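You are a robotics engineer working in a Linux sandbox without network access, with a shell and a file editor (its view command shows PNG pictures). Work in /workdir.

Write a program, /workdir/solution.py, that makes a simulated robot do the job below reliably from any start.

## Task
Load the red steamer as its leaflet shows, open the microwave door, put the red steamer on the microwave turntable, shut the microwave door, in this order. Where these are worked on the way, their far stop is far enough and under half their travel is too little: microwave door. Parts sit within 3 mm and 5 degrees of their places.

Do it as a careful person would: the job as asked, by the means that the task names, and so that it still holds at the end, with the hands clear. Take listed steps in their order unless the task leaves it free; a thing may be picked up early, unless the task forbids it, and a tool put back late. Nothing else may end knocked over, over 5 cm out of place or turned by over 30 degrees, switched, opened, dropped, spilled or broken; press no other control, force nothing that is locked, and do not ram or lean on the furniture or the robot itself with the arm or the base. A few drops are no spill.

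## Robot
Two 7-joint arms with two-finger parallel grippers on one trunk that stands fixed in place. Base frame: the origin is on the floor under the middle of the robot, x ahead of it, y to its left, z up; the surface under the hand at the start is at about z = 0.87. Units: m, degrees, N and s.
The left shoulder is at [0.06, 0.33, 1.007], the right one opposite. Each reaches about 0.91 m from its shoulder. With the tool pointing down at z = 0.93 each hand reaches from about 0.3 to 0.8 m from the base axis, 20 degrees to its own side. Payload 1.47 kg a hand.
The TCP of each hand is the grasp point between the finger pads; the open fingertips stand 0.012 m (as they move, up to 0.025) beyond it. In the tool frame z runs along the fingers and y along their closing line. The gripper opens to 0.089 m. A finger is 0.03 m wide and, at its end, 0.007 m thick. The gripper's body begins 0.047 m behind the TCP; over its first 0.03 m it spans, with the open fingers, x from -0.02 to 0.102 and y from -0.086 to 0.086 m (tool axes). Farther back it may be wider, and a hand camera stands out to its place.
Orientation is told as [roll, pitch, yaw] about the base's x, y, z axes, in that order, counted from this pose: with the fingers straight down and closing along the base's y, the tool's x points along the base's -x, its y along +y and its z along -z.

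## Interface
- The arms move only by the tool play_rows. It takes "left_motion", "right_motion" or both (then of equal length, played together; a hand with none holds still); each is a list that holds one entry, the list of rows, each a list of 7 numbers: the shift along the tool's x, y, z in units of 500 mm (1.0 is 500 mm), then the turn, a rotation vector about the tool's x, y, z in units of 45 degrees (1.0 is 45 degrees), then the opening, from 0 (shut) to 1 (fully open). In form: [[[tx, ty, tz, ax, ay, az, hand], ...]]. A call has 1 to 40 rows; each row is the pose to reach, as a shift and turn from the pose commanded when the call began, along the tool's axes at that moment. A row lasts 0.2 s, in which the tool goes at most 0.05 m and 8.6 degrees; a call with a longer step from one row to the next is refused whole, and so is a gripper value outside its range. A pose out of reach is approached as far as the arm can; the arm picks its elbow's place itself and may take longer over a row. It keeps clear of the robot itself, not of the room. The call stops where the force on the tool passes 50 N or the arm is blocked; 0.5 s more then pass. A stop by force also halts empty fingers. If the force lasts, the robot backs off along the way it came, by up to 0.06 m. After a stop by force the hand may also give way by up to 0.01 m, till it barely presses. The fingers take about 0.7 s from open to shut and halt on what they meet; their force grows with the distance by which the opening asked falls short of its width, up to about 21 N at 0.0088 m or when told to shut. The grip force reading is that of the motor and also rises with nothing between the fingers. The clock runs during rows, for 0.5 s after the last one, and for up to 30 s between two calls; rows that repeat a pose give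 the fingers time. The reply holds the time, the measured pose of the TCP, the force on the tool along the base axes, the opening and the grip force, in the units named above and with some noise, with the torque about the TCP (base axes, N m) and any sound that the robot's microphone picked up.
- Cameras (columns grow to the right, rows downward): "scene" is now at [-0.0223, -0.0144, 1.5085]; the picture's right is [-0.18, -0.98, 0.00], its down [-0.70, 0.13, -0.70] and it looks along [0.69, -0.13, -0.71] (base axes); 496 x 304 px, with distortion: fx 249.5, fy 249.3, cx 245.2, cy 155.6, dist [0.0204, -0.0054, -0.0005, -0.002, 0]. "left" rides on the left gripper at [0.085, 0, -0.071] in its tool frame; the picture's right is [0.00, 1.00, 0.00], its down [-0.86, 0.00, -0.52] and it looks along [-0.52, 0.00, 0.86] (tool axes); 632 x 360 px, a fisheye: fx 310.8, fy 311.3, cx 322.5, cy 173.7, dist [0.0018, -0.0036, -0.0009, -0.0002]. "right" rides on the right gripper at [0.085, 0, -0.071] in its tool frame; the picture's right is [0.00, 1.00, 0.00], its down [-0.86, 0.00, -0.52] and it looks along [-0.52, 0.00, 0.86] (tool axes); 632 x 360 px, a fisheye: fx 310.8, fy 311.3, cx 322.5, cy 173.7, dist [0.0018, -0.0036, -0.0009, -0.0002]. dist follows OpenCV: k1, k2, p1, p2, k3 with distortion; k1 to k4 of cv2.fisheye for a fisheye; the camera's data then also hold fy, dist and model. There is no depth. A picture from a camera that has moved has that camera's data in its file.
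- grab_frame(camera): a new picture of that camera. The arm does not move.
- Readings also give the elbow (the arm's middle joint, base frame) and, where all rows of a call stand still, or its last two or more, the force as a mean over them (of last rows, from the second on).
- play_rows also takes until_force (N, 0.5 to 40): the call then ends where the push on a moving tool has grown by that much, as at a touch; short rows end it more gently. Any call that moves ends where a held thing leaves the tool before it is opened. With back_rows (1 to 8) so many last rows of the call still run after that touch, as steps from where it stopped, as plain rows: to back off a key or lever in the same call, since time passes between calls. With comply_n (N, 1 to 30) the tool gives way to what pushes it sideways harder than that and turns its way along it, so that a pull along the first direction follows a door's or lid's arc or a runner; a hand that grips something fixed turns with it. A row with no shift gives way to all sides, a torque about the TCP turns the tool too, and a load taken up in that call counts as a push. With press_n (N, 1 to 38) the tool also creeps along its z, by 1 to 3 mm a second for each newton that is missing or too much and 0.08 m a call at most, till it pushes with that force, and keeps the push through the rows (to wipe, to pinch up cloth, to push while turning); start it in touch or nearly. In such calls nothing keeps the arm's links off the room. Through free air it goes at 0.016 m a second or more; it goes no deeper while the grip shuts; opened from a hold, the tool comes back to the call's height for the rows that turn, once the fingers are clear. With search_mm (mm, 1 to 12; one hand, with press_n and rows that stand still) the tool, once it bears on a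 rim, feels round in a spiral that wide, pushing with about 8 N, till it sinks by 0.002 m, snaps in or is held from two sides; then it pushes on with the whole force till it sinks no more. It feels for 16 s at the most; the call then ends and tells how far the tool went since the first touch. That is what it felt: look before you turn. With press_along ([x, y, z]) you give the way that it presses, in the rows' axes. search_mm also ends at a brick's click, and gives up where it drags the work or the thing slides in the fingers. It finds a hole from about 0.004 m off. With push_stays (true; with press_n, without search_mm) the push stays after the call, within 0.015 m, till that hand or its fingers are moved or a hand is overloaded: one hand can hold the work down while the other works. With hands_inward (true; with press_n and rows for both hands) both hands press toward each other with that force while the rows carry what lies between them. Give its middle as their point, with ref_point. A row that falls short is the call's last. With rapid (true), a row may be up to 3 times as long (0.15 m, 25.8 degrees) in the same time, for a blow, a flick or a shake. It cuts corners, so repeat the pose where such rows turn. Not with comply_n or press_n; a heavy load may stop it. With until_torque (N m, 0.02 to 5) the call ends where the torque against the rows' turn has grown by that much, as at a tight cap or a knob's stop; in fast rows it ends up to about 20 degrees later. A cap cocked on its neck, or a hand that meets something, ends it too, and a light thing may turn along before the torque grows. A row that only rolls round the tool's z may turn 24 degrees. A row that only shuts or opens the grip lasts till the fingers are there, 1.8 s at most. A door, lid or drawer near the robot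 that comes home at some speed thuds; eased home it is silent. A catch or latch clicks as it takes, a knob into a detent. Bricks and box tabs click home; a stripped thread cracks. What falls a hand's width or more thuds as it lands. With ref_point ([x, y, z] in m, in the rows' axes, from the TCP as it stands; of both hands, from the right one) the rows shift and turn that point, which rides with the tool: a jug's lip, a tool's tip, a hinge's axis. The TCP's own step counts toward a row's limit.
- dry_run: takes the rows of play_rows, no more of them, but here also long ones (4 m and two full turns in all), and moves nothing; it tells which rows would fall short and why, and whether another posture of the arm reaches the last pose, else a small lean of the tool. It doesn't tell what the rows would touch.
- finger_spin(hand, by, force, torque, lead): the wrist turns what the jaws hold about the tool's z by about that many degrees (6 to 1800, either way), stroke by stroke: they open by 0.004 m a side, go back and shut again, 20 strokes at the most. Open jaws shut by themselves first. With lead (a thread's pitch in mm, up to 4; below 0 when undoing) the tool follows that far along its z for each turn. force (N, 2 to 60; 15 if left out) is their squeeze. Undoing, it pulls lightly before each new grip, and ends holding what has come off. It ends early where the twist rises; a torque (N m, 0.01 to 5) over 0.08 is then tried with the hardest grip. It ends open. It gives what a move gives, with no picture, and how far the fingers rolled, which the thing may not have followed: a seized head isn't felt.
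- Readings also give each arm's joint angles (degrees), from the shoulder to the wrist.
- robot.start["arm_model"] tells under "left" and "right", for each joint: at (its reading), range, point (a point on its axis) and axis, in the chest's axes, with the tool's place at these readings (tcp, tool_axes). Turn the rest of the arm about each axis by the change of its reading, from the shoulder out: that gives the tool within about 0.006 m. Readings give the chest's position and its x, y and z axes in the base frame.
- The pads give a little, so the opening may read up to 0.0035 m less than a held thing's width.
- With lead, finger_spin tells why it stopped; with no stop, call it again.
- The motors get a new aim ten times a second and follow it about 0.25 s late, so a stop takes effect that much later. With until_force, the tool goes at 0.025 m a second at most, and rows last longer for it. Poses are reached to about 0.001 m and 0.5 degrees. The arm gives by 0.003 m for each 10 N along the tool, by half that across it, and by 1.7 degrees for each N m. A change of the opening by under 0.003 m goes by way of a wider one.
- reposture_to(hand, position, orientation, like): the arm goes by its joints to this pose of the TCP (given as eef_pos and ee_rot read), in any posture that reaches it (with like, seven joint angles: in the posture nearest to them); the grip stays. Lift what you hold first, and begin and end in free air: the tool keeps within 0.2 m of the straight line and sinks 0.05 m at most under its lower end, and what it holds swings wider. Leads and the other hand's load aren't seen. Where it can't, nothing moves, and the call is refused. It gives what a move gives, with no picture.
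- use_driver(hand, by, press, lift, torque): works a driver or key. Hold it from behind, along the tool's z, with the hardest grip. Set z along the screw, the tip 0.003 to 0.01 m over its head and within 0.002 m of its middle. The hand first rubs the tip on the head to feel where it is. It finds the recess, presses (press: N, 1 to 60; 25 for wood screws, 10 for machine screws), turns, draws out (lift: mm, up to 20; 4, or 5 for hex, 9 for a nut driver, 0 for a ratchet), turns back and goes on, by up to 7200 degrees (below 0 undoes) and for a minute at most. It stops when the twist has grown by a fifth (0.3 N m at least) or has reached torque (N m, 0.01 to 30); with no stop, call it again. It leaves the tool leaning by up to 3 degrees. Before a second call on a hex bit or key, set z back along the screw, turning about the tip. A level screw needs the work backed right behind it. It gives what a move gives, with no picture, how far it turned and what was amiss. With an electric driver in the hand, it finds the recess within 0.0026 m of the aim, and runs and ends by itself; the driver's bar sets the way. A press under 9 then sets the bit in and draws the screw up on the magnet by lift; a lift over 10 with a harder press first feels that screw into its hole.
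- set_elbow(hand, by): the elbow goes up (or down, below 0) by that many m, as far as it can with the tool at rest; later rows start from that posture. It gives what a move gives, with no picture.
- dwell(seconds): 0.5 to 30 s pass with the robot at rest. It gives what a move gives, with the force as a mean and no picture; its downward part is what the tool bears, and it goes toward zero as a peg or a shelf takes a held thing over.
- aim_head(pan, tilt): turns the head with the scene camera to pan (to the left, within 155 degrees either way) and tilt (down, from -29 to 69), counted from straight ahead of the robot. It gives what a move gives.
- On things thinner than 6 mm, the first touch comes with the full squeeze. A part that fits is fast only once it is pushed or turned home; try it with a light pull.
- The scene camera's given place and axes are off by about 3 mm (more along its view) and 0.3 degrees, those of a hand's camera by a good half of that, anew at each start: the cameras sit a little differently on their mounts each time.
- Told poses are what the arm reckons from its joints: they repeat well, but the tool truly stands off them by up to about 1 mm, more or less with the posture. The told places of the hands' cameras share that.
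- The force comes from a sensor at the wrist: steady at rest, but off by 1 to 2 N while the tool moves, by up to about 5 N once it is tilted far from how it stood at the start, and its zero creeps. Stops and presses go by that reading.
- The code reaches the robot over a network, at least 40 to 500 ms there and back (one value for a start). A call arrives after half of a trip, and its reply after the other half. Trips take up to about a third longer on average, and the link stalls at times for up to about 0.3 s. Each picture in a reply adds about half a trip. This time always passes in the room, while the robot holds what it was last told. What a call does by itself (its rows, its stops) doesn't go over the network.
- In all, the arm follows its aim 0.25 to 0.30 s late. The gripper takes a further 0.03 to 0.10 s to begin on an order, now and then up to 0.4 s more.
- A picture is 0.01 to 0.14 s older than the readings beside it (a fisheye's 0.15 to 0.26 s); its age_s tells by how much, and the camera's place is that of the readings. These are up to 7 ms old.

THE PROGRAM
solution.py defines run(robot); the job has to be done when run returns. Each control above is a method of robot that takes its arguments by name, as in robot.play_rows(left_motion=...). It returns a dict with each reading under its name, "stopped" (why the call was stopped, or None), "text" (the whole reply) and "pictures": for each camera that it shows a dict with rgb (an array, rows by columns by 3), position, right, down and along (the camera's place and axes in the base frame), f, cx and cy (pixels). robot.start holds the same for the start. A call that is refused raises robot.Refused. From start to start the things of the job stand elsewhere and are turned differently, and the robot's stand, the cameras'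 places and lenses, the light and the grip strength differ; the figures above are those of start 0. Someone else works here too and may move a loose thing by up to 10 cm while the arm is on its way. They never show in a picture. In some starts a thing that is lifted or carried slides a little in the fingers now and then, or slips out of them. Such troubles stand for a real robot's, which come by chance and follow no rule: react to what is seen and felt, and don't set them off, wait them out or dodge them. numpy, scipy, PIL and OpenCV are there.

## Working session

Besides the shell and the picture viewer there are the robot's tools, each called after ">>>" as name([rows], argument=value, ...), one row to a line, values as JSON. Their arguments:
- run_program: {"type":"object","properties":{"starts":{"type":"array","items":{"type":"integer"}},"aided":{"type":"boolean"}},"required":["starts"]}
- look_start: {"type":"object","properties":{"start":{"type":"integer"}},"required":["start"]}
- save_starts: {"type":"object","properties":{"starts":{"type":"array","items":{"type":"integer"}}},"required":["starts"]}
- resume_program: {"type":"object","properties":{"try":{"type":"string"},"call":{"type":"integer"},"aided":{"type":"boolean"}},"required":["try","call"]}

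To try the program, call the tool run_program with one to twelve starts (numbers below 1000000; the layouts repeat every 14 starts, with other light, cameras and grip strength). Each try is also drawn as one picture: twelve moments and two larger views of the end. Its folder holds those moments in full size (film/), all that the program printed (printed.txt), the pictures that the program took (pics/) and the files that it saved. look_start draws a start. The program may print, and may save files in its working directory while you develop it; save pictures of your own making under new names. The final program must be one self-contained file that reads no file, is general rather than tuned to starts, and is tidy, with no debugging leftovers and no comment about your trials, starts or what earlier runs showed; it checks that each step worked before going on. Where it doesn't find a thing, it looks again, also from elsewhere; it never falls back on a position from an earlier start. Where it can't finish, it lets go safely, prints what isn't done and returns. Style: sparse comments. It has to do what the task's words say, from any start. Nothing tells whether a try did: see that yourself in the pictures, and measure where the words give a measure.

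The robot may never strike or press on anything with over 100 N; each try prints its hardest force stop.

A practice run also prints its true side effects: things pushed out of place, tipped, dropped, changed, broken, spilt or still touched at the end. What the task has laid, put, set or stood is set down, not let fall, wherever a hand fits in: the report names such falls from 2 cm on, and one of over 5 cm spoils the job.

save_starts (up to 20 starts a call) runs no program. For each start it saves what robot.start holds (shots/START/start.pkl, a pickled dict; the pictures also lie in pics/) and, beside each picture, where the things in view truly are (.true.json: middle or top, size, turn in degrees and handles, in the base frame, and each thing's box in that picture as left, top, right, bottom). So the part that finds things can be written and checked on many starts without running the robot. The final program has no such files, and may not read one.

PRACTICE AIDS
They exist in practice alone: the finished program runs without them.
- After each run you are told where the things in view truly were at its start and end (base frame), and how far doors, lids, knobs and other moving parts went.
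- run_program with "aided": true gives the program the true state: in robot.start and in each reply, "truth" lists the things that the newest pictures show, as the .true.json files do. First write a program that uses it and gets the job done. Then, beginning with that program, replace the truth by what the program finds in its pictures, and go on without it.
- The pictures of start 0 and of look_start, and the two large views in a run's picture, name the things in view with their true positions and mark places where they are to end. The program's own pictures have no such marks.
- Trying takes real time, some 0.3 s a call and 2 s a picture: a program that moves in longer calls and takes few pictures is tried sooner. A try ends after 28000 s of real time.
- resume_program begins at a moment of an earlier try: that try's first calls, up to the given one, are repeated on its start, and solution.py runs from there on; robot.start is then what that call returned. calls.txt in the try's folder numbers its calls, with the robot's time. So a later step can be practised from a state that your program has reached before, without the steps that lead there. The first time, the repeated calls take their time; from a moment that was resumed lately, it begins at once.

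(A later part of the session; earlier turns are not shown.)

```bash
cd /workdir && wc -l src/* && cat src/c_task.py
```

```text
  362 src/a_arm.py
  292 src/b_vision.py
  633 src/c_task.py
 1287 total


# ---------------------------------------------------------------- handling

class Thing:
    def __init__(self, kind, pose):
        self.kind, self.pose = kind, pose

    @property
    def middle(self):
        return self.pose[0] + self.pose[1][:, 2] * self.kind.height / 2

    @property
    def yaw(self):
        return heading(self.pose[1][:, 0])

    @property
    def upright(self):
        return self.pose[1][2, 2] > 0.8

    @property
    def radius(self):
        return self.kind.width / 2 if self.kind.solids else HALF

    def overlaps(self, other):
        return norm((self.middle - other.middle)[:2]) < 0.8 * (self.radius + other.radius)

    def blocks(self):
        p, top = self.middle, self.middle[2] + self.kind.height / 2
        if self.kind.solids:
            return [post(p, self.radius, 0, top) if self.upright else post(p, 1.4 * self.radius, 0, p[2] + self.radius)]
        if self.kind is LID:
            return [block(p, (HALF, HALF), 0, top + 0.002, self.yaw), post(p, LID.width / 2, 0, top + 0.02)]
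        walls = [block(p + WALL * unit(a), (HALF - WALL, HALF), 0, top, a) for a in self.yaw + np.arange(4) * 90]
        return walls + [block(p - 0.092 * unit(self.yaw), (0.022, 0.016), top - 0.024, top, self.yaw)] * (self.kind is BASE)

    def balls(self):
        if self.kind.solids:
            return np.array([(0, 0, self.kind.height / 2, 1.1 * self.radius)])
        spots = list(itertools.product((-0.053, -0.018, 0.018, 0.053), repeat=2)) + [(-0.095, 0)] * (self.kind is BASE)
        return np.array([(x, y, 0.018, 0.022) for x, y in spots])


def twins(kind, pose):
    """The poses in which a thing looks the same."""
    same = [(pose[0], pose[1] @ turn(a * UP)) for a in range(0, 360, 15 if kind.solids else 360 if kind is BASE else 90)]
    return same + [compose(twin, (kind.height * UP, DOWN)) for twin in same if kind is CORN]


def holds(kind, upright):
    """Ways to hold a thing: a cost, and the tool's pose in the thing's frame."""
    def hold(tips, yaw, lean, depth=0.0):
        return backed((tips, down(yaw, lean, yaw)), tip_length(kind.width) - depth)

    if not upright:
        return [(0, hold(0.02 * UP, 0, lean, depth)) for lean, depth in ((60, 0.0035), (90, 0.008), (-90, 0.008))]
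    ways = []
    for lean in (0, 12, 24, 36):
        if kind is PLUG:
            sites = [(lean / 3000 * unit(0), 0)]
        elif kind.solids:
            sites = [(offset * unit(0), 0) for offset in (-0.004, 0.004)]
        elif kind is LID:
            sites = [(0 * UP, yaw) for yaw in (0, 30, 60)]
        else:
            sites = [(WALL * unit(wall), wall + side) for wall in ((0, 90, -90) if kind is BASE else (0,)) for side in (90, -90)]
        ways += [(lean * 4e-4, hold(site + (kind.tips + 0.013 * np.sin(np.radians(lean))) * UP, yaw, lean)) for site, yaw in sites]
    return ways


def nest(layer):
    return layer.pose[0] + (layer.kind.height - NEST) * UP, turn(layer.yaw * UP)


def seats(basket):
    return [(basket.pose[0] + SEAT * unit(a) + FLOOR * UP, turn(a * UP)) for a in basket.yaw + 45 + np.arange(4) * 90]


def with_handle(pose, views):
    """The pose of a red square turned to suit its handle; None where it has none."""
    patch = np.array([[(x, y + k, 0.026) for x in (-0.106, -0.098, -0.09) for k in (-0.007, 0.007)] for y in (-0.04, 0, 0.04)])
    for _, R in twins(LID, pose):
        rgb = np.concatenate([view.sample(pose[0] + patch @ R.T) for view in views], 1)
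        one_side, middle, other_side = colour_mask(BASE, rgb).sum(1) / (np.isfinite(rgb[..., 0]).sum(1) + 0.5)
        if middle - min(one_side, other_side) > 0.5:
            return pose[0], R
    return None


def spot(kinds, views, centre, half, z, least):
    """Where the views show things of these kinds standing at about the height z: (score, thing)."""
    hits = []
    for kind in kinds:
        for score, pose in (spot_rounds if kind.solids else spot_squares)(kind, views, centre, half, z):
            pose = with_handle(pose, views) if kind is BASE else pose
            if pose and score > least:
                hits.append((score + 0.2 * (kind is BASE), Thing(kind, pose)))
    return hits


def surest(hits):
    """The best of the hits that can all be true together."""
    found = []
    for _, thing in sorted(hits, key=lambda hit: -hit[0]):
        if not any(thing.overlaps(other) or (other.kind is thing.kind and not thing.kind.solids) for other in found):
            found.append(thing)
    return found


def refine(thing, view):
    """Fits a thing closely; gives the share of its outline that agrees."""
    model = edge_model(thing.kind)
    if thing.kind.solids:
        swing = 0, 0, 0 if thing.upright else 10
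        thing.pose, share = fit(model, thing.pose, [view], (0.003, 0.003, 0), swing, (0.003, 0.002), swell=0.0002)
    else:
        pose = fit(model, thing.pose, [view], (0.005, 0.005, 0.002), (0, 0, 3), (0.005, 0.003))[0]
        thing.pose, share = fit(model, pose, [view], 0.003, 1.5, (0.003, 0.002))
    return share


def locate(kinds, view, centre, half, z, guesses=()):
    """The things that one close picture shows, fitted."""
    least = 1.25 if kinds[0].solids else 1.05
    hits = spot(kinds, [view], centre, half, z, 0.25) + [(0.35, Thing(t.kind, t.pose)) for t in guesses]
    shares = [refine(thing, view) for _, thing in hits]
    return surest([(score + 2 * share, thing) for (score, thing), share in zip(hits, shares) if share > 0.7 and score + share > least])


# ---------------------------------------------------------------- the job

# Keep-out zones in the microwave's frame (x, y, z ranges): counter, side counter, tall cabinet,
# microwave, wall cupboard, and the strips of counter with other things on them.
ZONES = np.array([(-0.19, 0.6, -1.5, 0.55, 0, COUNTER), (-0.435, -0.1, -1.5, -0.204, 0, COUNTER), (-0.195, 0.6, 0.49, 1.2, 0, 2),
                  (0, 0.4, -0.095, 0.416, 0, 1.185), (0.105, 0.6, -1.5, 0.55, 1.3, 2),
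                  (0.225, 0.6, -0.5, 0, 0, 0.93), (0.255, 0.6, -0.5, 0, 0, 1.15),
                  (-0.115, -0.022, -0.6, -0.44, 0, 0.97), (-0.105, 0.6, -1.5, -0.58, 0, 0.97), (-0.03, 0.2, -0.6, -0.47, 0, 0.895),
                  (0.15, 0.6, -1.5, -0.48, 0, 1.15), (-0.1, 0.6, -1.5, -0.9, 0, 1.15)])
SURVEY = [(-0.1, -0.12), (0.05, -0.22), (0.05, -0.42), (-0.11, -0.42), (-0.11, -0.26), (-0.27, -0.33), (-0.27, -0.58), (-0.27, -0.82)]
SIGHT = np.array([-0.517, 0.0, 0.856])
HOOK = np.array([0.0, -0.048, 0.0125])
HANDLE = np.array([-0.097, 0.0, 0.017])
ENTRY = 15
ROUNDS = (CORN, DUMPLING, PLUG)


class Job:
    def __init__(self, robot):
        self.robot = robot
        self.left, self.right = Arm(robot, "left", self.room), Arm(robot, "right", self.room)
        self.left.other, self.right.other = self.right, self.left
        self.offsets = {camera: np.zeros(6) for camera in ("scene", "left", "right")}
        self.oven = self.edge = self.held = None
        self.door = 0.0
        self.loose, self.stack = [], []

    def point(self, x, y, z):
        return self.oven[0] + self.oven[1] @ (x, y, z)

    def door_frame(self, angle):
        R = turn(-angle * UP)
        return compose(self.oven, (HINGE - R @ HINGE, R))

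    def room(self, without=()):
        yaw = heading(self.oven[1][:, 0])
        blocks = [block(self.point((x0 + x1) / 2, (y0 + y1) / 2, 0), ((x1 - x0) / 2, (y1 - y0) / 2), z0, z1, yaw)
                  for x0, x1, y0, y1, z0, z1 in ZONES]
        p, R = self.door_frame(self.door)
        blocks.append(block(p + R @ (0.02, 0.205, 0), (0.02, 0.205), 0.9, DOOR_TOP, yaw - self.door))
        return blocks + [b for t in self.loose + self.stack if t not in (self.held, *without) for b in t.blocks()]

    # ------------------------------------------------------------ looking

    def view(self, camera, picture=None):
        picture = picture or self.robot.grab_frame(camera=camera)["pictures"][camera]
        hidden = [group for arm in (self.left, self.right) if camera in (arm.side, "scene") for group in arm.covers(camera)]
        return View(picture, self.offsets[camera], hidden)

    def look(self, point, distance=0.2, around=0, leans=(31, 18, 45, 60)):
        """A picture of a point from the right hand; `around` turns the camera from the far side of the hand."""
        arm = self.right
        yaws = heading(point - arm.chain.shoulder) + around + np.array([0, -25, 25, -50, 50, -80, 80])
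        for extra, lean, yaw in itertools.product((0, 0.06), leans, yaws):
            R = down(yaw, lean, yaw)
            pose = point - R @ (EYE + (distance + extra) * SIGHT), R
            if hand_gaps([pose], SPAN, self.room())[0] > 0.012 and arm.plan([pose]):
                arm.travel(pose)
                arm.grip(SPAN)
                return self.view("right")
        raise Trouble(f"no view of {np.round(point, 2)}")

    def park(self, arm):
        side = np.sign(arm.chain.shoulder[1])
        arm.travel((np.array([0.3, 0.25, 1.33]), down(-20)) if side > 0 else (np.array([0.33, -0.6, 1.2]), down(-40)))

    def find_microwave(self):
        views = [self.view(camera, picture) for camera, picture in self.robot.start["pictures"].items()]
        for pan in (10, 35, -15, None):
            score, pose = spot_microwave(views)
            if score > 0.2:
                self.oven, share = fit(face_model(FACE), pose, views, (0.02, 0.02, 0), (0, 0, 1), (0.02, 0.012, 0.008), tolerance=0.004)
                if share > 0.45:
                    return
            if pan is not None:
                self.robot.aim_head(pan=pan, tilt=35)
                self.left.move(self.left.p + (0, 0.04, 0.01), down(-10, 45, -10))
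                views = [self.view("scene"), self.view("left")]
        raise Trouble("the microwave is not seen")

    def measure_microwave(self):
        for distance in (0.24, 0.28, 0.21):
            views = [self.look(self.point(0, y, z), distance, around, (85, 70))
                     for y, z, around in ((0.22, 1.03, -25), (0.01, 1.08, -45), (0.01, 0.99, -10))]
            pose, share = fit(face_model(FACE), self.oven, views, (0.01, 0.01, 0), (0, 0, 2), (0.012, 0.006, 0.003, 0.002))
            if share > 0.45:
                self.oven = pose
                return
        raise Trouble("the microwave's face is not seen clearly")

    def measure_edge(self):
        """Finds the side counter's free edge, over which the steamer's handle is to stand."""
        model = face_model(np.array([(x, 0, 0, 0, 1, 0, 1, 0, 0, 0.1, 0.1, 0.1) for x in np.arange(-0.09, 0.09, 0.003)]))
        guess = self.point(-0.3, ZONES[1, 3], COUNTER), self.oven[1]
        for around in (0, -60, 60):
            view = self.look(guess[0] - 0.03 * guess[1][:, 1], 0.24, around)
            self.edge, share = fit(model, guess, [view], (0, 0.05, 0), (0, 0, 3), (0.035, 0.012, 0.004), tolerance=0.0015)
            if share > 0.7:
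                return
        raise Trouble("the counter's edge is not seen")

    def calibrate(self):
        """Finds how the right camera sits on its mount, from views all round the base."""
        for _ in range(3):
            base = self.find(BASE)[0]
            views = [self.look(base.middle, distance, around) for distance, around in ((0.2, -110), (0.26, -55), (0.2, 0), (0.26, 55), (0.2, 110))]
            model, saved = edge_model(BASE), self.offsets["right"].copy()
            pose = at(base.pose[0], COUNTER), turn(base.yaw * UP)
            pose = fit(model, pose, views, (0.005, 0.005, 0), (0, 0, 3), (0.008, 0.004, 0.002, 0.002), calibrate=True)[0]
            if min(fit(model, pose, [view], 0, 0, (0.002,))[1] for view in views) > 0.7:
< truncated lines 266-344 >
... (first, grasp), (second, release) = reachable(grasps), reachable(releases)
                if first + second - cost > best[0]:
                    best = first + second - cost, (grasp, release)
        return best[1]

    def pick(self, thing, view, grasp):
        """Takes a thing after a last look; gives the grasp as it was made, or None."""
        arm, kind, model = self.right, thing.kind, edge_model(thing.kind)
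        if not arm.travel(backed(grasp, 0.06), grasp, raised(grasp, 0.075)):
            return None
        arm.opening = kind.width + 0.014
        arm.settle(*backed(grasp, 0.06))
        near, hold = self.view("right"), compose(inverse(thing.pose), grasp)
        pose = fit(model, thing.pose, [view, near], 0.003, 0, (0.003, 0.002))[0]
        if fit(model, pose, [near], 0, 0, (0.002,))[1] < 0.55 or norm((pose[0] - thing.pose[0])[:2]) > 0.003:
            return None
        thing.pose, grasp = pose, compose(pose, hold)
        arm.touch(grasp[0], 4, 0.004)
        if norm(arm.p - grasp[0]) < 0.003 and arm.settle(*grasp) and arm.grip(kind.squeeze) and self.holding(kind):
            self.held, arm.load = thing, moved(thing.balls(), *inverse(hold))
            return grasp
        arm.grip(kind.width + 0.014)
        arm.move(*backed(grasp, 0.06), step=0.012)
        return None

    def holding(self, kind):
        return max(kind.squeeze + 0.0008, kind.width - 0.005) < self.right.width < kind.width + 0.004

    def lower(self, kind, release):
        """Brings the held thing down till it stands; tells whether that is at the right height."""
        arm = self.right
        for nudge in [0 * UP] + [0.0025 * unit(a) for a in range(45, 360, 90) if kind not in (CORN, DUMPLING)]:
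            p = release[0] + nudge
            arm.settle(at(p, arm.p[2]), release[1])
            force = 3.5 if kind is DUMPLING else 6
            if arm.p[2] < p[2] + 0.012 or not arm.touch(p + 0.01 * UP, force, 0.004) or arm.p[2] < p[2] + 0.013:
                arm.touch(p - 0.002 * UP, force)
                if kind is PLUG and arm.p[2] < p[2] + 0.009:
                    arm.touch(p - 0.006 * UP, 14)
            if not self.holding(kind) or arm.p[2] > p[2] + 0.016:
                return False
            if arm.p[2] < p[2] + (0.005 if kind in (CORN, DUMPLING) else 0.0025):
                return True
            arm.move(arm.p + 0.004 * UP)
        return False

    def put(self, kind, release):
        arm = self.right
        arm.move(*raised(arm.pose, 0.07), step=0.012)
        if self.holding(kind) and arm.travel(raised(release, 0.075), release, backed(release, 0.06)):
            if arm.move(*raised(release, 0.055 if kind in (CORN, DUMPLING) else 0.03)):
                self.view("right")
                return self.lower(kind, release)
        return False

    def let_go(self):
        arm, kind = self.right, self.held.kind
        if self.holding(kind):
            arm.grip(kind.width + 0.006)
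            arm.move(*backed(arm.pose, 0.06), step=0.008)
        self.held, arm.load = None, EMPTY

    def transfer(self, thing, view, places):
        """Moves a thing to one of the places; tells whether it was set down there."""
        choice = self.choose(thing, places)
        direct = choice is not None
        for spare in self.spare_places(thing):
            choice = choice or self.choose(thing, spare)
        if not choice:
            raise Trouble(f"the hand can't get at the {thing.kind.name}")
        grasp, release = self.pick(thing, view, choice[0]), choice[1]
        if not grasp:
            return False
        done = self.put(thing.kind, release)
        if done:
            thing.pose = compose(release, compose(inverse(grasp), thing.pose))
        elif self.holding(thing.kind):
            self.put(thing.kind, grasp)
        self.let_go()
        return done and direct

    def spare_places(self, thing):
        """Poses on the free counter before the microwave from which a thing is easy to take: upright ones, then lying ones."""
        blocks = self.room([thing])[2:]
        spots = [self.point(-0.11, y, COUNTER) for y in (-0.08, -0.04, 0, 0.04)]
        p = max(spots, key=lambda p: min(clearance(np.array([[*p, 0]]), blocks), 0.1))
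        lying = [turn(a * UP) @ turn(90 * unit(90)) for a in range(0, 360, 30) if thing.kind.solids]
        lying = [(p + thing.radius * UP - R[:, 2] * thing.kind.height / 2, R) for R in lying if abs(R[0, 2]) < 0.1]
        return [(p, np.eye(3))], lying

    # ------------------------------------------------------------ loading

    def clear_round(self, site, gap):
        """Moves aside small things that stand too close to the stack's place."""
        for _ in range(6):
            close = [t for t in self.loose if t.kind.solids and np.abs((t.middle - site[0]) @ site[1]).max() < HALF + t.radius + gap]
            if not close:
                return
            thing, view = self.examine(close[0], 0)
            if thing:
                self.transfer(thing, view, [])

    def place_base(self):
        """Stands the base with its handle out over the counter's edge, so that fingers fit above and below it."""
        site = compose(self.edge, (np.array([-0.015, -0.063, 0.0]), turn(-90 * UP)))
        self.clear_round(site, 0.01)
        for _ in range(6):
            base, view = self.find(BASE)
            if norm((base.pose[0] - site[0])[:2]) < 0.003 and abs(wrap(base.yaw - heading(site[1][:, 0]))) < 3:
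                base.pose = at(base.pose[0], COUNTER), turn(base.yaw * UP)
                self.loose.remove(base)
                self.stack.append(base)
                return self.clear_round(site, 0.055)
            self.transfer(base, view, [site])
        raise Trouble("the base doesn't stay at the counter's edge")

    def add_layer(self, kind):
        for _ in range(6):
            thing, view = self.find(kind)
            home, place = thing.pose, nest([t for t in self.stack if not t.kind.solids][-1])
            if not self.transfer(thing, view, [place]):
                self.recheck()
                continue
            for around in (0, -60, 60):
                view = self.look(place[0] + kind.height * UP, 0.2, around)
                seen = locate([kind], view, place[0], 0.2, place[0][2], [thing])
                if seen:
                    thing.pose = p, R = seen[0].pose
                    if abs(p[2] - place[0][2]) + HALF * norm(R[:2, 2]) < 0.003:
                        thing.pose = at(p, place[0][2]), turn(thing.yaw * UP)
                        self.loose.remove(thing)
                        self.stack.append(thing)
                        return
            self.transfer(thing, view, [home])
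            self.recheck()
        raise Trouble(f"the {kind.name} doesn't sit on the stack")

    def fill(self, kind):
        basket = self.stack[-1]
        for attempt in range(14):
            view = self.recheck()
            free = seats(basket)
            inside = locate([kind], view, basket.pose[0], 0.085, free[0][0][2])
            inside = [t for t in inside if np.abs((t.middle - basket.middle) @ basket.pose[1]).max() < 0.055]
            self.stack[self.stack.index(basket) + 1:] = inside
            astray = []
            for thing in inside:
                others = [seat for seat in free if norm(seat[0] - thing.pose[0]) > 0.0022 or not thing.upright]
                astray += [thing] * (len(others) == len(free))
                free = others
            if not free:
                return
            thing, view = (astray[0], view) if astray else self.find(kind)
            if astray:
                free = [min(free, key=lambda seat: norm(seat[0] - thing.middle))]
            if self.transfer(thing, view, free):
                self.loose = [t for t in self.loose if t is not thing]
            elif thing not in self.loose and self.is_loose(thing):
                self.loose.insert(0, thing)
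        raise Trouble(f"the {kind.name} doesn't sit in the {basket.kind.name}")

    def add_plug(self):
        lid = self.stack[-1]
        for _ in range(7):
            thing, view = self.find(PLUG)
            if self.transfer(thing, view, [raised(lid.pose, 0.016)]):
                self.loose.remove(thing)
            view = self.recheck()
            for seen in locate([PLUG], view, lid.pose[0], 0.04, lid.pose[0][2] + 0.016):
                if seen.upright and norm((seen.middle - lid.middle)[:2]) < 0.003:
                    self.stack.append(seen)
                    return
        raise Trouble("the plug doesn't go into the lid")

    # ------------------------------------------------------------ the microwave

    def see_door(self):
        """Measures the angle of a door that is less than half open; None where it isn't seen there."""
        views = [self.view("left"), self.view("scene")]
        angles = np.arange(0, 45, 1.0)
        shares = [fit(face_model(DOOR), self.door_frame(a), views, 0, 0, (0.008,), tolerance=0.004)[1] for a in angles]
        return angles[np.argmax(shares)] if max(shares) > 0.5 else None

    def unlatch(self):
        """Hooks a finger into the door's grip pocket and pulls the door ajar."""
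        arm, R = self.left, level(-36)
        self.robot.aim_head(pan=float(heading(self.point(0, 0.2, 0))), tilt=40)
        for nudge in (0, 0.002, -0.002, 0.004, -0.004):
            def hook(depth, angle=0.0, aside=0.0):
                return compose(self.door_frame(angle), backed((POCKET + (0, nudge - aside, 0) - R @ HOOK, R), -depth))

            arm.travel(hook(-0.1), hook(0.021), hook(0.021, 18), hook(-0.05, 18))
            arm.grip(SPAN)
            arm.settle(*hook(-0.02))
            arm.touch(hook(0.021)[0], 5, 0.002)
            depth = (arm.p - hook(0)[0]) @ hook(0)[1][:, 2]
            if depth > 0.014:
                arm.play([hook(depth, angle, 0.002) for angle in np.linspace(0.5, 18, 36)])
            arm.move(*backed(arm.pose, 0.07), step=0.004)
            self.door = self.see_door() or 0.0
            if self.door > 12:
                return
        raise Trouble("the door doesn't come open")

    def push_door(self, start, end):
        """Swings the door with a fingertip laid against its top edge; tells whether it met a stop."""
        arm = self.left
        lead = 0.06 if end > start else -0.04

        def finger(angle, gap=0.0, z=DOOR_TOP - 0.023):
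            lean, radius = (np.interp(angle, (20, 85), ends) for ends in ((45, 0), (0.28, 0.32)))
            tip = HINGE + radius * unit(-90 - angle) + (lead + np.sign(lead) * gap) * unit(-angle) + z * UP
            return compose(self.oven, backed((tip, down(-0.8 * angle, lean, -0.8 * angle)), tip_length(0)))

        arm.grip(0)
        arm.travel(finger(start, 0.015, 1.23), *map(finger, np.linspace(start, end, 3)))
        stopped = False
        if not arm.touch(finger(start, 0.015)[0], 5, 0.005):
            near = end - np.sign(end - start) * 10
            arm.move(*finger(start), step=0.004)
            arm.play([finger(angle) for angle in np.linspace(start, near, 30)])
            stopped = not arm.play([finger(angle) for angle in np.linspace(near, end, 30)], until_force=6)
        tip = (arm.p + tip_length(0) * arm.R[:, 2] - self.point(*HINGE)) @ self.oven[1]
        self.door = np.clip(wrap(-90 - heading(tip)) + np.degrees(np.arcsin(lead / norm(tip[:2]))), 0, 100)
        arm.move(*finger(self.door, 0.02), step=0.01)
        arm.move(*finger(self.door, 0.02, 1.23))
        return stopped

    def open_door(self):
        self.park(self.right)
        self.unlatch()
        self.push_door(self.door, 55)
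        self.push_door(self.door, 103)
        if self.see_door() is not None:
            raise Trouble("the door isn't open")

    def in_oven(self, r, z, dip):
        """The tool lying on its side, pointing at the turntable's middle from r away and z above."""
        return compose(self.oven, (TURNTABLE - r * unit(ENTRY) + z * UP, level(ENTRY, dip, 90)))

    def carry_in(self):
        arm = self.right
        self.park(self.left)
        self.recheck()
        grasp = compose(self.stack[0].pose, (HANDLE, level(0, 0, 90)))
        path = [raised(backed(grasp, 0.07), 0.12), backed(grasp, 0.07), grasp, raised(grasp, 0.106)]
        path += [self.in_oven(r, 0.045, dip) for r, dip in ((0.36, -1), (0.24, -1), (0.1545, 4))]
        arm.grip(0.05)
        arm.travel(*path)
        arm.settle(*path[1])
        self.view(arm.side)
        arm.touch(path[2][0], 5, 0.004)
        arm.grip(0)
        if abs(arm.width - 0.02) > 0.004:
            raise Trouble("the handle is missed")
        arm.move(*raised(path[2], 0.02), step=0.002)
        self.view(arm.side)
        for pose, step in zip(path[3:], (0.01, 0.015, 0.01, 0.006)):
            arm.move(*pose, step=step, swing=3)
            self.view(arm.side)
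        arm.touch(arm.p - 0.023 * UP, 4)
        arm.grip(0.024)
        arm.grip(0.032)
        arm.move(*backed(arm.pose, 0.055), step=0.005)
        arm.grip(0)
        self.view(arm.side)

        def fingertip(r, z):
            return backed(self.in_oven(r, z, 8), tip_length(0))

        arm.settle(*fingertip(0.182, 0.037))
        for r, z in ((0.145, 0.036), (0.13, 0.03), (0.12, 0.026), (0.114, 0.026)):
            arm.move(*fingertip(r, z), step=0.002)
        arm.move(*fingertip(0.14, 0.042), step=0.005)
        arm.move(*fingertip(0.22, 0.052))
        self.view(arm.side)
        arm.move(*fingertip(0.31, 0.052))
        self.view(arm.side)
        self.stack = []
        self.park(arm)
        self.view("scene")

    def shut_door(self):
        self.push_door(100, 50)
        self.push_door(self.door + 3, -6)
        self.park(self.left)
        if self.see_door() != 0:
            raise Trouble("the door isn't shut")

    def prepare(self):
        self.find_microwave()
        self.park(self.left)
        self.survey()
        self.calibrate()
        self.measure_microwave()
        self.measure_edge()

    def steps(self):
        return [("find the things", self.prepare), ("set the base ready", self.place_base),
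                ("put the green basket on", lambda: self.add_layer(GREEN)), ("put the corn in", lambda: self.fill(CORN)),
                ("put the white basket on", lambda: self.add_layer(WHITE)), ("put the dumplings in", lambda: self.fill(DUMPLING)),
                ("put the lid on", lambda: self.add_layer(LID)), ("push the vent plug in", self.add_plug),
                ("open the door", self.open_door), ("put the steamer on the turntable", self.carry_in),
                ("shut the door", self.shut_door)]


def run(robot):
    job = Job(robot)
    steps = job.steps()
    for k, (_, step) in enumerate(steps):
        try:
            step()
        except (Trouble, robot.Refused) as trouble:
            print(f"Stopped: {trouble}. Not done: {', '.join(name for name, _ in steps[k:])}.")
            return
    print("Done.")
```

```bash
cd /workdir && cat src/a_arm.py
```

```text
"""Loads the steamer, opens the microwave, sets the steamer on the turntable and shuts the door."""
import itertools
import warnings
from collections import namedtuple

import cv2
import numpy as np
from scipy import ndimage
from scipy.spatial.transform import Rotation

warnings.filterwarnings("ignore", message="Gimbal lock")

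UP = np.array([0.0, 0.0, 1.0])
DOWN = np.diag([-1.0, 1.0, -1.0])
SPAN = 0.0888
EYE = np.array([0.085, 0.0, -0.071])
EMPTY = np.zeros((0, 4))


class Trouble(Exception):
    pass


# ---------------------------------------------------------------- geometry

def unit(az):
    az = np.radians(az)
    return np.stack([np.cos(az), np.sin(az), 0 * az], -1)


def heading(v):
    return np.degrees(np.arctan2(v[1], v[0]))


def wrap(angle, period=360):
    return (angle + period / 2) % period - period / 2


def norm(v):
    return np.linalg.norm(v, axis=-1)


def at(p, z):
    return np.array([p[0], p[1], z])


def turn(vector):
    return Rotation.from_rotvec(vector, degrees=True).as_matrix()


def turn_of(R):
    return Rotation.from_matrix(R).as_rotvec(degrees=True)


def down(yaw, lean=0.0, toward=0.0):
    """Fingers down with the camera on the side `yaw`, the tips leaning toward a heading."""
    return turn(lean * unit(toward - 90)) @ turn((yaw + 180) * UP) @ DOWN


def level(az, dip=0.0, roll=0.0):
    """Fingers along the heading `az`; with no roll the camera is on top."""
    return down(az, 90 - dip, az) @ turn(roll * UP)


def compose(a, b):
    return a[0] + a[1] @ b[0], a[1] @ b[1]


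def inverse(a):
    return -a[0] @ a[1], a[1].T


def raised(pose, by):
    return pose[0] + by * UP, pose[1]


def backed(pose, by):
    return pose[0] - by * pose[1][:, 2], pose[1]


def between(a, b, step, swing):
    (p0, R0), (p1, R1) = a, b
    w = turn_of(R1 @ R0.T)
    n = int(max(norm(p1 - p0) / step, norm(w) / swing)) + 1
    return [(p0 + (p1 - p0) * k / n, turn(w * k / n) @ R0) for k in range(1, n + 1)]


def tip_length(opening):
    return np.interp(opening, [0, 0.02, 0.036, 0.045, 0.06, 0.075, SPAN],
                     [0.0245, 0.025, 0.0246, 0.0237, 0.0211, 0.0171, 0.0122])


def block(centre, half, z0, z1, yaw=0.0, rounding=0.0):
    return np.array([centre[0], centre[1], (z0 + z1) / 2, half[0], half[1], (z1 - z0) / 2, yaw, rounding])


def post(centre, radius, z0, z1):
    return block(centre, (radius, radius), z0, z1, rounding=radius)


def clearance(balls, blocks):
    """Least gap between balls (..., n, 4) and upright blocks."""
    gap = np.ones(balls.shape[:-2])
    for b in blocks:
        d = np.abs((balls[..., :3] - b[:3]) @ turn(b[6] * UP)) - b[3:6]
        flat = d[..., :2] + b[7]
        d = np.stack([norm(np.maximum(flat, 0)) + np.minimum(flat.max(-1), 0) - b[7], d[..., 2]], -1)
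        gap = np.minimum(gap, (norm(np.maximum(d, 0)) + np.minimum(d.max(-1), 0) - balls[..., 3]).min(-1))
    return gap


def moved(balls, p, R):
    centres = np.asarray(p)[..., None, :] + balls[:, :3] @ np.swapaxes(R, -1, -2)
    return np.concatenate([centres, np.broadcast_to(balls[:, 3:], centres.shape[:-1] + (1,))], -1)


def hand_balls(p, R, opening):
    y, z = opening / 2, tip_length(opening)
    half = [(x, y + 0.003, z - h, 0.005) for x in (-0.011, 0, 0.011) for h in (0.005, 0.018, 0.032)]
    half += [(0, y + 0.007, z - 0.018, 0.008), (0, y + 0.007, z - 0.033, 0.009), (0, y + 0.008, z - 0.05, 0.016),
             (0, 0.036 + 0.8 * y, -0.056, 0.02), (0, 0.03 + 0.4 * y, -0.08, 0.025), (0, 0.025, -0.075, 0.028),
             (0, 0.015, -0.11, 0.04), (-0.03, 0.008, -0.1, 0.025)]
    middle = [(0.091, 0, -0.081, 0.029), (0.055, 0, -0.115, 0.025), (0, 0, -0.15, 0.045)]
    return moved(np.array(half + [(a, -b, c, r) for a, b, c, r in half] + middle), p, R)


def hand_gaps(poses, opening, blocks):
    return clearance(hand_balls(*map(np.array, zip(*poses)), opening), blocks)


# ---------------------------------------------------------------- arms

class Chain:
    """Kinematics of one arm, for many postures at once."""

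    def __init__(self, start, side):
        model = start["arm_model"][side]
        axes, origin = np.array(start["chest axes"]), np.array(start["chest position"])
        self.zero = np.array(model["at"])
        self.low, self.high = np.array(model["range"]).T
        self.low[5] = max(self.low[5], -58)  # reposture_to bends the wrist no farther
        self.points = np.array(model["point"]) @ axes + origin
        self.axes = np.array(model["axis"]) @ axes
        self.axes /= norm(self.axes)[:, None]
        self.tcp = np.array(model["tcp"]) @ axes + origin
        self.tool = turn(turn_of((np.array(model["tool_axes"]) @ axes).T))
        self.shoulder = self.points[0]

    def fk(self, q):
        q = np.atleast_2d(q)
        turns = turn((self.axes * (q - self.zero)[..., None]).reshape(-1, 3)).reshape(-1, 7, 3, 3)
        R, t = np.tile(np.eye(3), (len(q), 1, 1)), np.zeros((len(q), 3))
        points, axes = [], []
        for j in range(7):
            points.append(R @ self.points[j] + t)
            axes.append(R @ self.axes[j])
            R = R @ turns[:, j]
            t = points[j] - R @ self.points[j]
        return R @ self.tcp + t, R @ self.tool, points, axes

    def ik(self, p, R, q, steps, swivel=1.0):
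        for _ in range(steps):
            p0, R0, points, axes = self.fk(q)
            error = np.c_[p - p0, 0.25 * np.radians(turn_of(R @ R0.transpose(0, 2, 1)))]
            size = norm(error)
            if size.max() < 2e-4:
                break
            J = np.stack([np.c_[np.cross(a, p0 - c), 0.25 * a] for a, c in zip(axes, points)], 1)
            J[:, 2] *= swivel
            error *= np.minimum(1, 0.08 / (size + 1e-9))[:, None]
            step = J @ np.linalg.solve(J.transpose(0, 2, 1) @ J + 1e-4 * np.eye(6), error[..., None])
            q = np.clip(q + np.degrees(step[..., 0]), self.low + 3, self.high - 3)
        return q, size < 1e-3

    def postures(self, p, R):
        wrist = p - 0.247 * R[:, 2] - self.shoulder
        if norm(wrist) > 0.73:
            return []
        bearing = heading(wrist) * np.sign(self.axes[0, 2])
        upright = R[2, 2] < -0.75
        swivels = (0, -40, 40) if upright else (0, -15, 15, -30, 30, -50, 50, -80, 80)
        wrists = [(0, 90)] if upright else itertools.product((-120, 0, 120), (-60, 80))
        seeds = [(bearing - s, 10, s, 90, *w, roll) for w in wrists for s in swivels for roll in (-120, 0, 120)]
        q, ok = self.ik(p, R, np.array(seeds, float), 45, swivel=0.0)
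        return q[ok][np.unique(np.round(q[ok] / 5), axis=0, return_index=True)[1]]

    def follow(self, q, poses):
        """The postures that straight moves through the poses lead to, and whether they get there."""
        trail, ok = [q], np.ones(len(q), bool)
        for a, b in zip(poses, poses[1:]):
            for p, R in between(a, b, 0.04, 10):
                q, reached = self.ik(p, R, q, 6)
                trail.append(q)
                ok &= reached
        return np.array(trail), ok

    def balls(self, q, opening):
        """Balls that cover the links, and those that cover the hand."""
        p, R, c, a = self.fk(q)
        forearm = a[4] * np.sum((c[4] - c[3]) * a[4], -1, keepdims=True)
        links = [(c[1] + k * (c[2] - c[1]), 0.065) for k in (0.5, 0.75)]
        links += [(c[3] + k * a[3], 0.055) for k in (-0.045, 0.045)]
        links += [(c[4] - k * forearm, r) for k, r in ((0.8, 0.07), (0.6, 0.055), (0.45, 0.05), (0.3, 0.05), (0.15, 0.055))]
        links += [(c[4] + k * a[5], 0.045) for k in (-0.03, 0.03)]
        links += [(p - k * R[:, :, 2], 0.045) for k in (0.19, 0.23, 0.27)]
        return np.stack([np.c_[centre, np.full(len(p), r)] for centre, r in links], 1), hand_balls(p, R, opening)


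class Arm:
    def __init__(self, robot, side, room):
        self.robot, self.side, self.room = robot, side, room
        self.chain = Chain(robot.start, side)
        self.other = None
        self.load = EMPTY
        self.read(robot.start)
        self.opening = self.width

    def read(self, reply):
        side = self.side
        self.p = np.array(reply[side + "_eef_pos"], float)
        self.R = Rotation.from_euler("xyz", reply[side + "_ee_rot"], degrees=True).as_matrix() @ DOWN
        self.q = np.array(reply[side + "_joint angles"], float)
        self.width = reply[side + "_width"]
        self.force = np.array(reply.get(side + "_mean force", reply[side + "_force"]), float)
        self.stopped, self.text = reply.get("stopped"), reply.get("text", "")

    @property
    def pose(self):
        return self.p, self.R

    def covers(self, camera):
        """Groups of balls round the parts of this arm that a camera may see."""
        links, hand = (balls[0] + (0, 0, 0, 0.002) for balls in self.chain.balls(self.q, self.width))
        if camera != self.side:
            return [links[k:k + 2] for k in range(len(links) - 1)] + [hand]
        hand = hand_balls(self.p, self.R, self.width) + (0, 0, 0, 0.002)
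        return [hand[k + i:k + j] for k in (0, 17) for i, j in ((0, 11), (10, 12), (11, 13))]

    def play(self, poses, **options):
        """Goes through closely spaced poses; tells whether it got to the last."""
        for k in range(0, len(poses), 40):
            rows = [np.r_[(p - self.p) @ self.R / 0.5, turn_of(self.R.T @ R) / 45, np.clip(self.opening / SPAN, 0, 1)]
                    for p, R in poses[k:k + 40]]
            self.read(self.robot.play_rows(**{self.side + "_motion": [np.array(rows).tolist()]}, **options))
            if self.stopped:
                return False
        return True

    def move(self, p=None, R=None, step=0.035, swing=7.0):
        goal = (self.p if p is None else p, self.R if R is None else R)
        return self.play(between(self.pose, goal, step, swing) + [goal])

    def settle(self, p, R, **pace):
        if not self.move(p, R, **pace):
            return False
        return (norm(p - self.p) < 0.0004 and norm(turn_of(R @ self.R.T)) < 0.3) or self.move(p, R)

    def touch(self, p, force, step=0.001):
        """Creeps toward p; tells whether it met something. A jolt can stop it too, so a stop has to repeat."""
        R, last = self.R, None
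        for _ in range(6):
            if self.play(between(self.pose, (p, R), step, 1), until_force=force if last is None else 1.25 * force):
                return False
            if norm(p - self.p) < 0.0025 or "force" not in self.stopped or (last is not None and norm(self.p - last) < 0.0015):
                break
            last = self.p
        return True

    def grip(self, opening):
        self.opening = opening
        return self.play([self.pose] * 3)

    def gaps(self, q, hand=True):
        """How far each posture keeps from the room and from the robot itself."""
        links, palm = self.chain.balls(q, self.width)
        balls = np.concatenate([links, palm, moved(self.load, *self.chain.fk(q)[:2])], 1) if hand else links
        other = np.concatenate(self.other.chain.balls(self.other.q, self.other.width), 1)[0]
        body = [post(b, b[3], b[2] - b[3], b[2] + b[3]) for b in other[other[:, 3] > 0.015]]
        body += [block((-0.1, 0), (0.23, 0.45), 0, 0.75), post((-0.06, 0), 0.1, 0, 1.6)]
        own = norm(palm[:, :, None, :3] - links[:, None, :7, :3]) - palm[:, :, None, 3] - links[:, None, :7, 3]
        bases = [post(arm.chain.shoulder, 0.11, 0, 1.08) for arm in (self, self.other)]
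        return np.minimum.reduce([clearance(balls, self.room() + body), own.min((1, 2)) + 0.03,
                                  clearance(np.concatenate([links[:, 8:], palm], 1), bases) + 0.02])

    def plan(self, poses):
        """Postures for the first pose from which straight moves lead through the others, the best first."""
        q = self.chain.postures(*poses[0])
        if len(q) == 0:
            return []
        trail, ok = self.chain.follow(q, poses)
        if not ok.any():
            return []
        trail = trail[:, ok]
        gap = self.gaps(trail.reshape(-1, 7), hand=False).reshape(trail.shape[:2]).min(0)
        slack = np.minimum(trail - self.chain.low, self.chain.high - trail).min((0, 2))
        slack = np.minimum(slack, 75 - np.abs(trail[..., 3] - 98).max(0))
        merit = np.minimum(gap, 0.05) + 0.003 * np.minimum(slack, 15)
        merit -= 1e-4 * np.abs(trail[..., 2]).max(0) + 1e-5 * norm(trail[0] - self.q)
        return [(merit[k], trail[0, k]) for k in np.argsort(-merit) if gap[k] > 0.008 and slack[k] > 4]

    def detours(self, goal):
        yield []
        line = np.linspace(self.q, goal, 5)
        p, R = self.chain.fk(line)[:2]
        ends = p[0, 2], p[-1, 2]
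        for rise, lean in itertools.product((0.01, 0.05, 0.1, 0.2), (0, 25)):
            p[:, 2] = max(ends) + rise
            above, ok = self.chain.ik(p, turn(lean * unit(heading((p - self.chain.shoulder).T) - 90)) @ R, line, 15)
            yield from (above[k] for k in ([2], [0], [4], [1, 3], [0, 4]) if ok[k].all())
        rng = np.random.default_rng(0)
        vias = line[2] + rng.normal(size=(600, 7)) * rng.uniform(10, 60, (600, 1))
        vias = np.clip(vias, self.chain.low + 10, self.chain.high - 10)
        vias = vias[(self.gaps(vias) > 0.05) & (vias[:, 3] > 35)]
        if len(self.load):
            vias = vias[self.chain.fk(vias)[1][:, 2, 2] < -0.7]
        yield from vias[np.argsort(norm(vias - self.q) + norm(vias - goal))][:60, None]

    def route(self, goal):
        """Postures that lead to the goal well clear of everything."""
        margin = min(0.03, self.gaps(np.array([self.q, goal])).min() - 0.004)
        best = min(margin, 0.008), []
        for vias in self.detours(goal):
            stops = [*vias, goal]
            gap = min(self.gaps(np.linspace(a, b, int(np.abs(b - a).max() / 3) + 3)).min() for a, b in zip([self.q] + stops, stops))
            if gap >= margin:
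                return stops
            if gap > best[0]:
                best = gap, stops
        return best[1]

    def hops(self, a, b):
        """Splits a swing so that the tool keeps near a straight line in each part."""
        p = self.chain.fk(np.linspace(a, b, 13))[0]
        if norm(p - np.linspace(p[0], p[-1], 13)).max() > 0.14 or p[:, 2].min() < min(p[0, 2], p[-1, 2]) - 0.03:
            return self.hops(a, (a + b) / 2) + self.hops((a + b) / 2, b)
        return [b]

    def swing_to(self, q):
        """Goes by the joints; tells whether the arm took the posture that was asked."""
        p, R = self.chain.fk(q)[:2]
        angles = Rotation.from_matrix(R[0] @ DOWN).as_euler("xyz", degrees=True)
        self.read(self.robot.reposture_to(hand=self.side, position=p[0].tolist(), orientation=angles.tolist(), like=q.tolist()))
        asked, taken = self.chain.balls(np.array([q, self.q]), self.width)[0]
        return not self.stopped and norm(asked - taken).max() < 0.03

    def travel(self, *poses):
        """Goes through free air to the first pose, in a posture that suits the others."""
        for attempt in range(5):
            for _, goal in self.plan(poses)[attempt // 2:][:4]:
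                stops = self.route(goal)
                if stops:
                    break
            else:
                break
            try:
                if all(map(self.swing_to, [q for a, b in zip([self.q] + stops, stops) for q in self.hops(a, b)])):
                    return True
            except self.robot.Refused:
                continue
            if self.stopped:
                return False
        raise Trouble(f"the {self.side} arm finds no way to {np.round(poses[0][0], 2)}")
```

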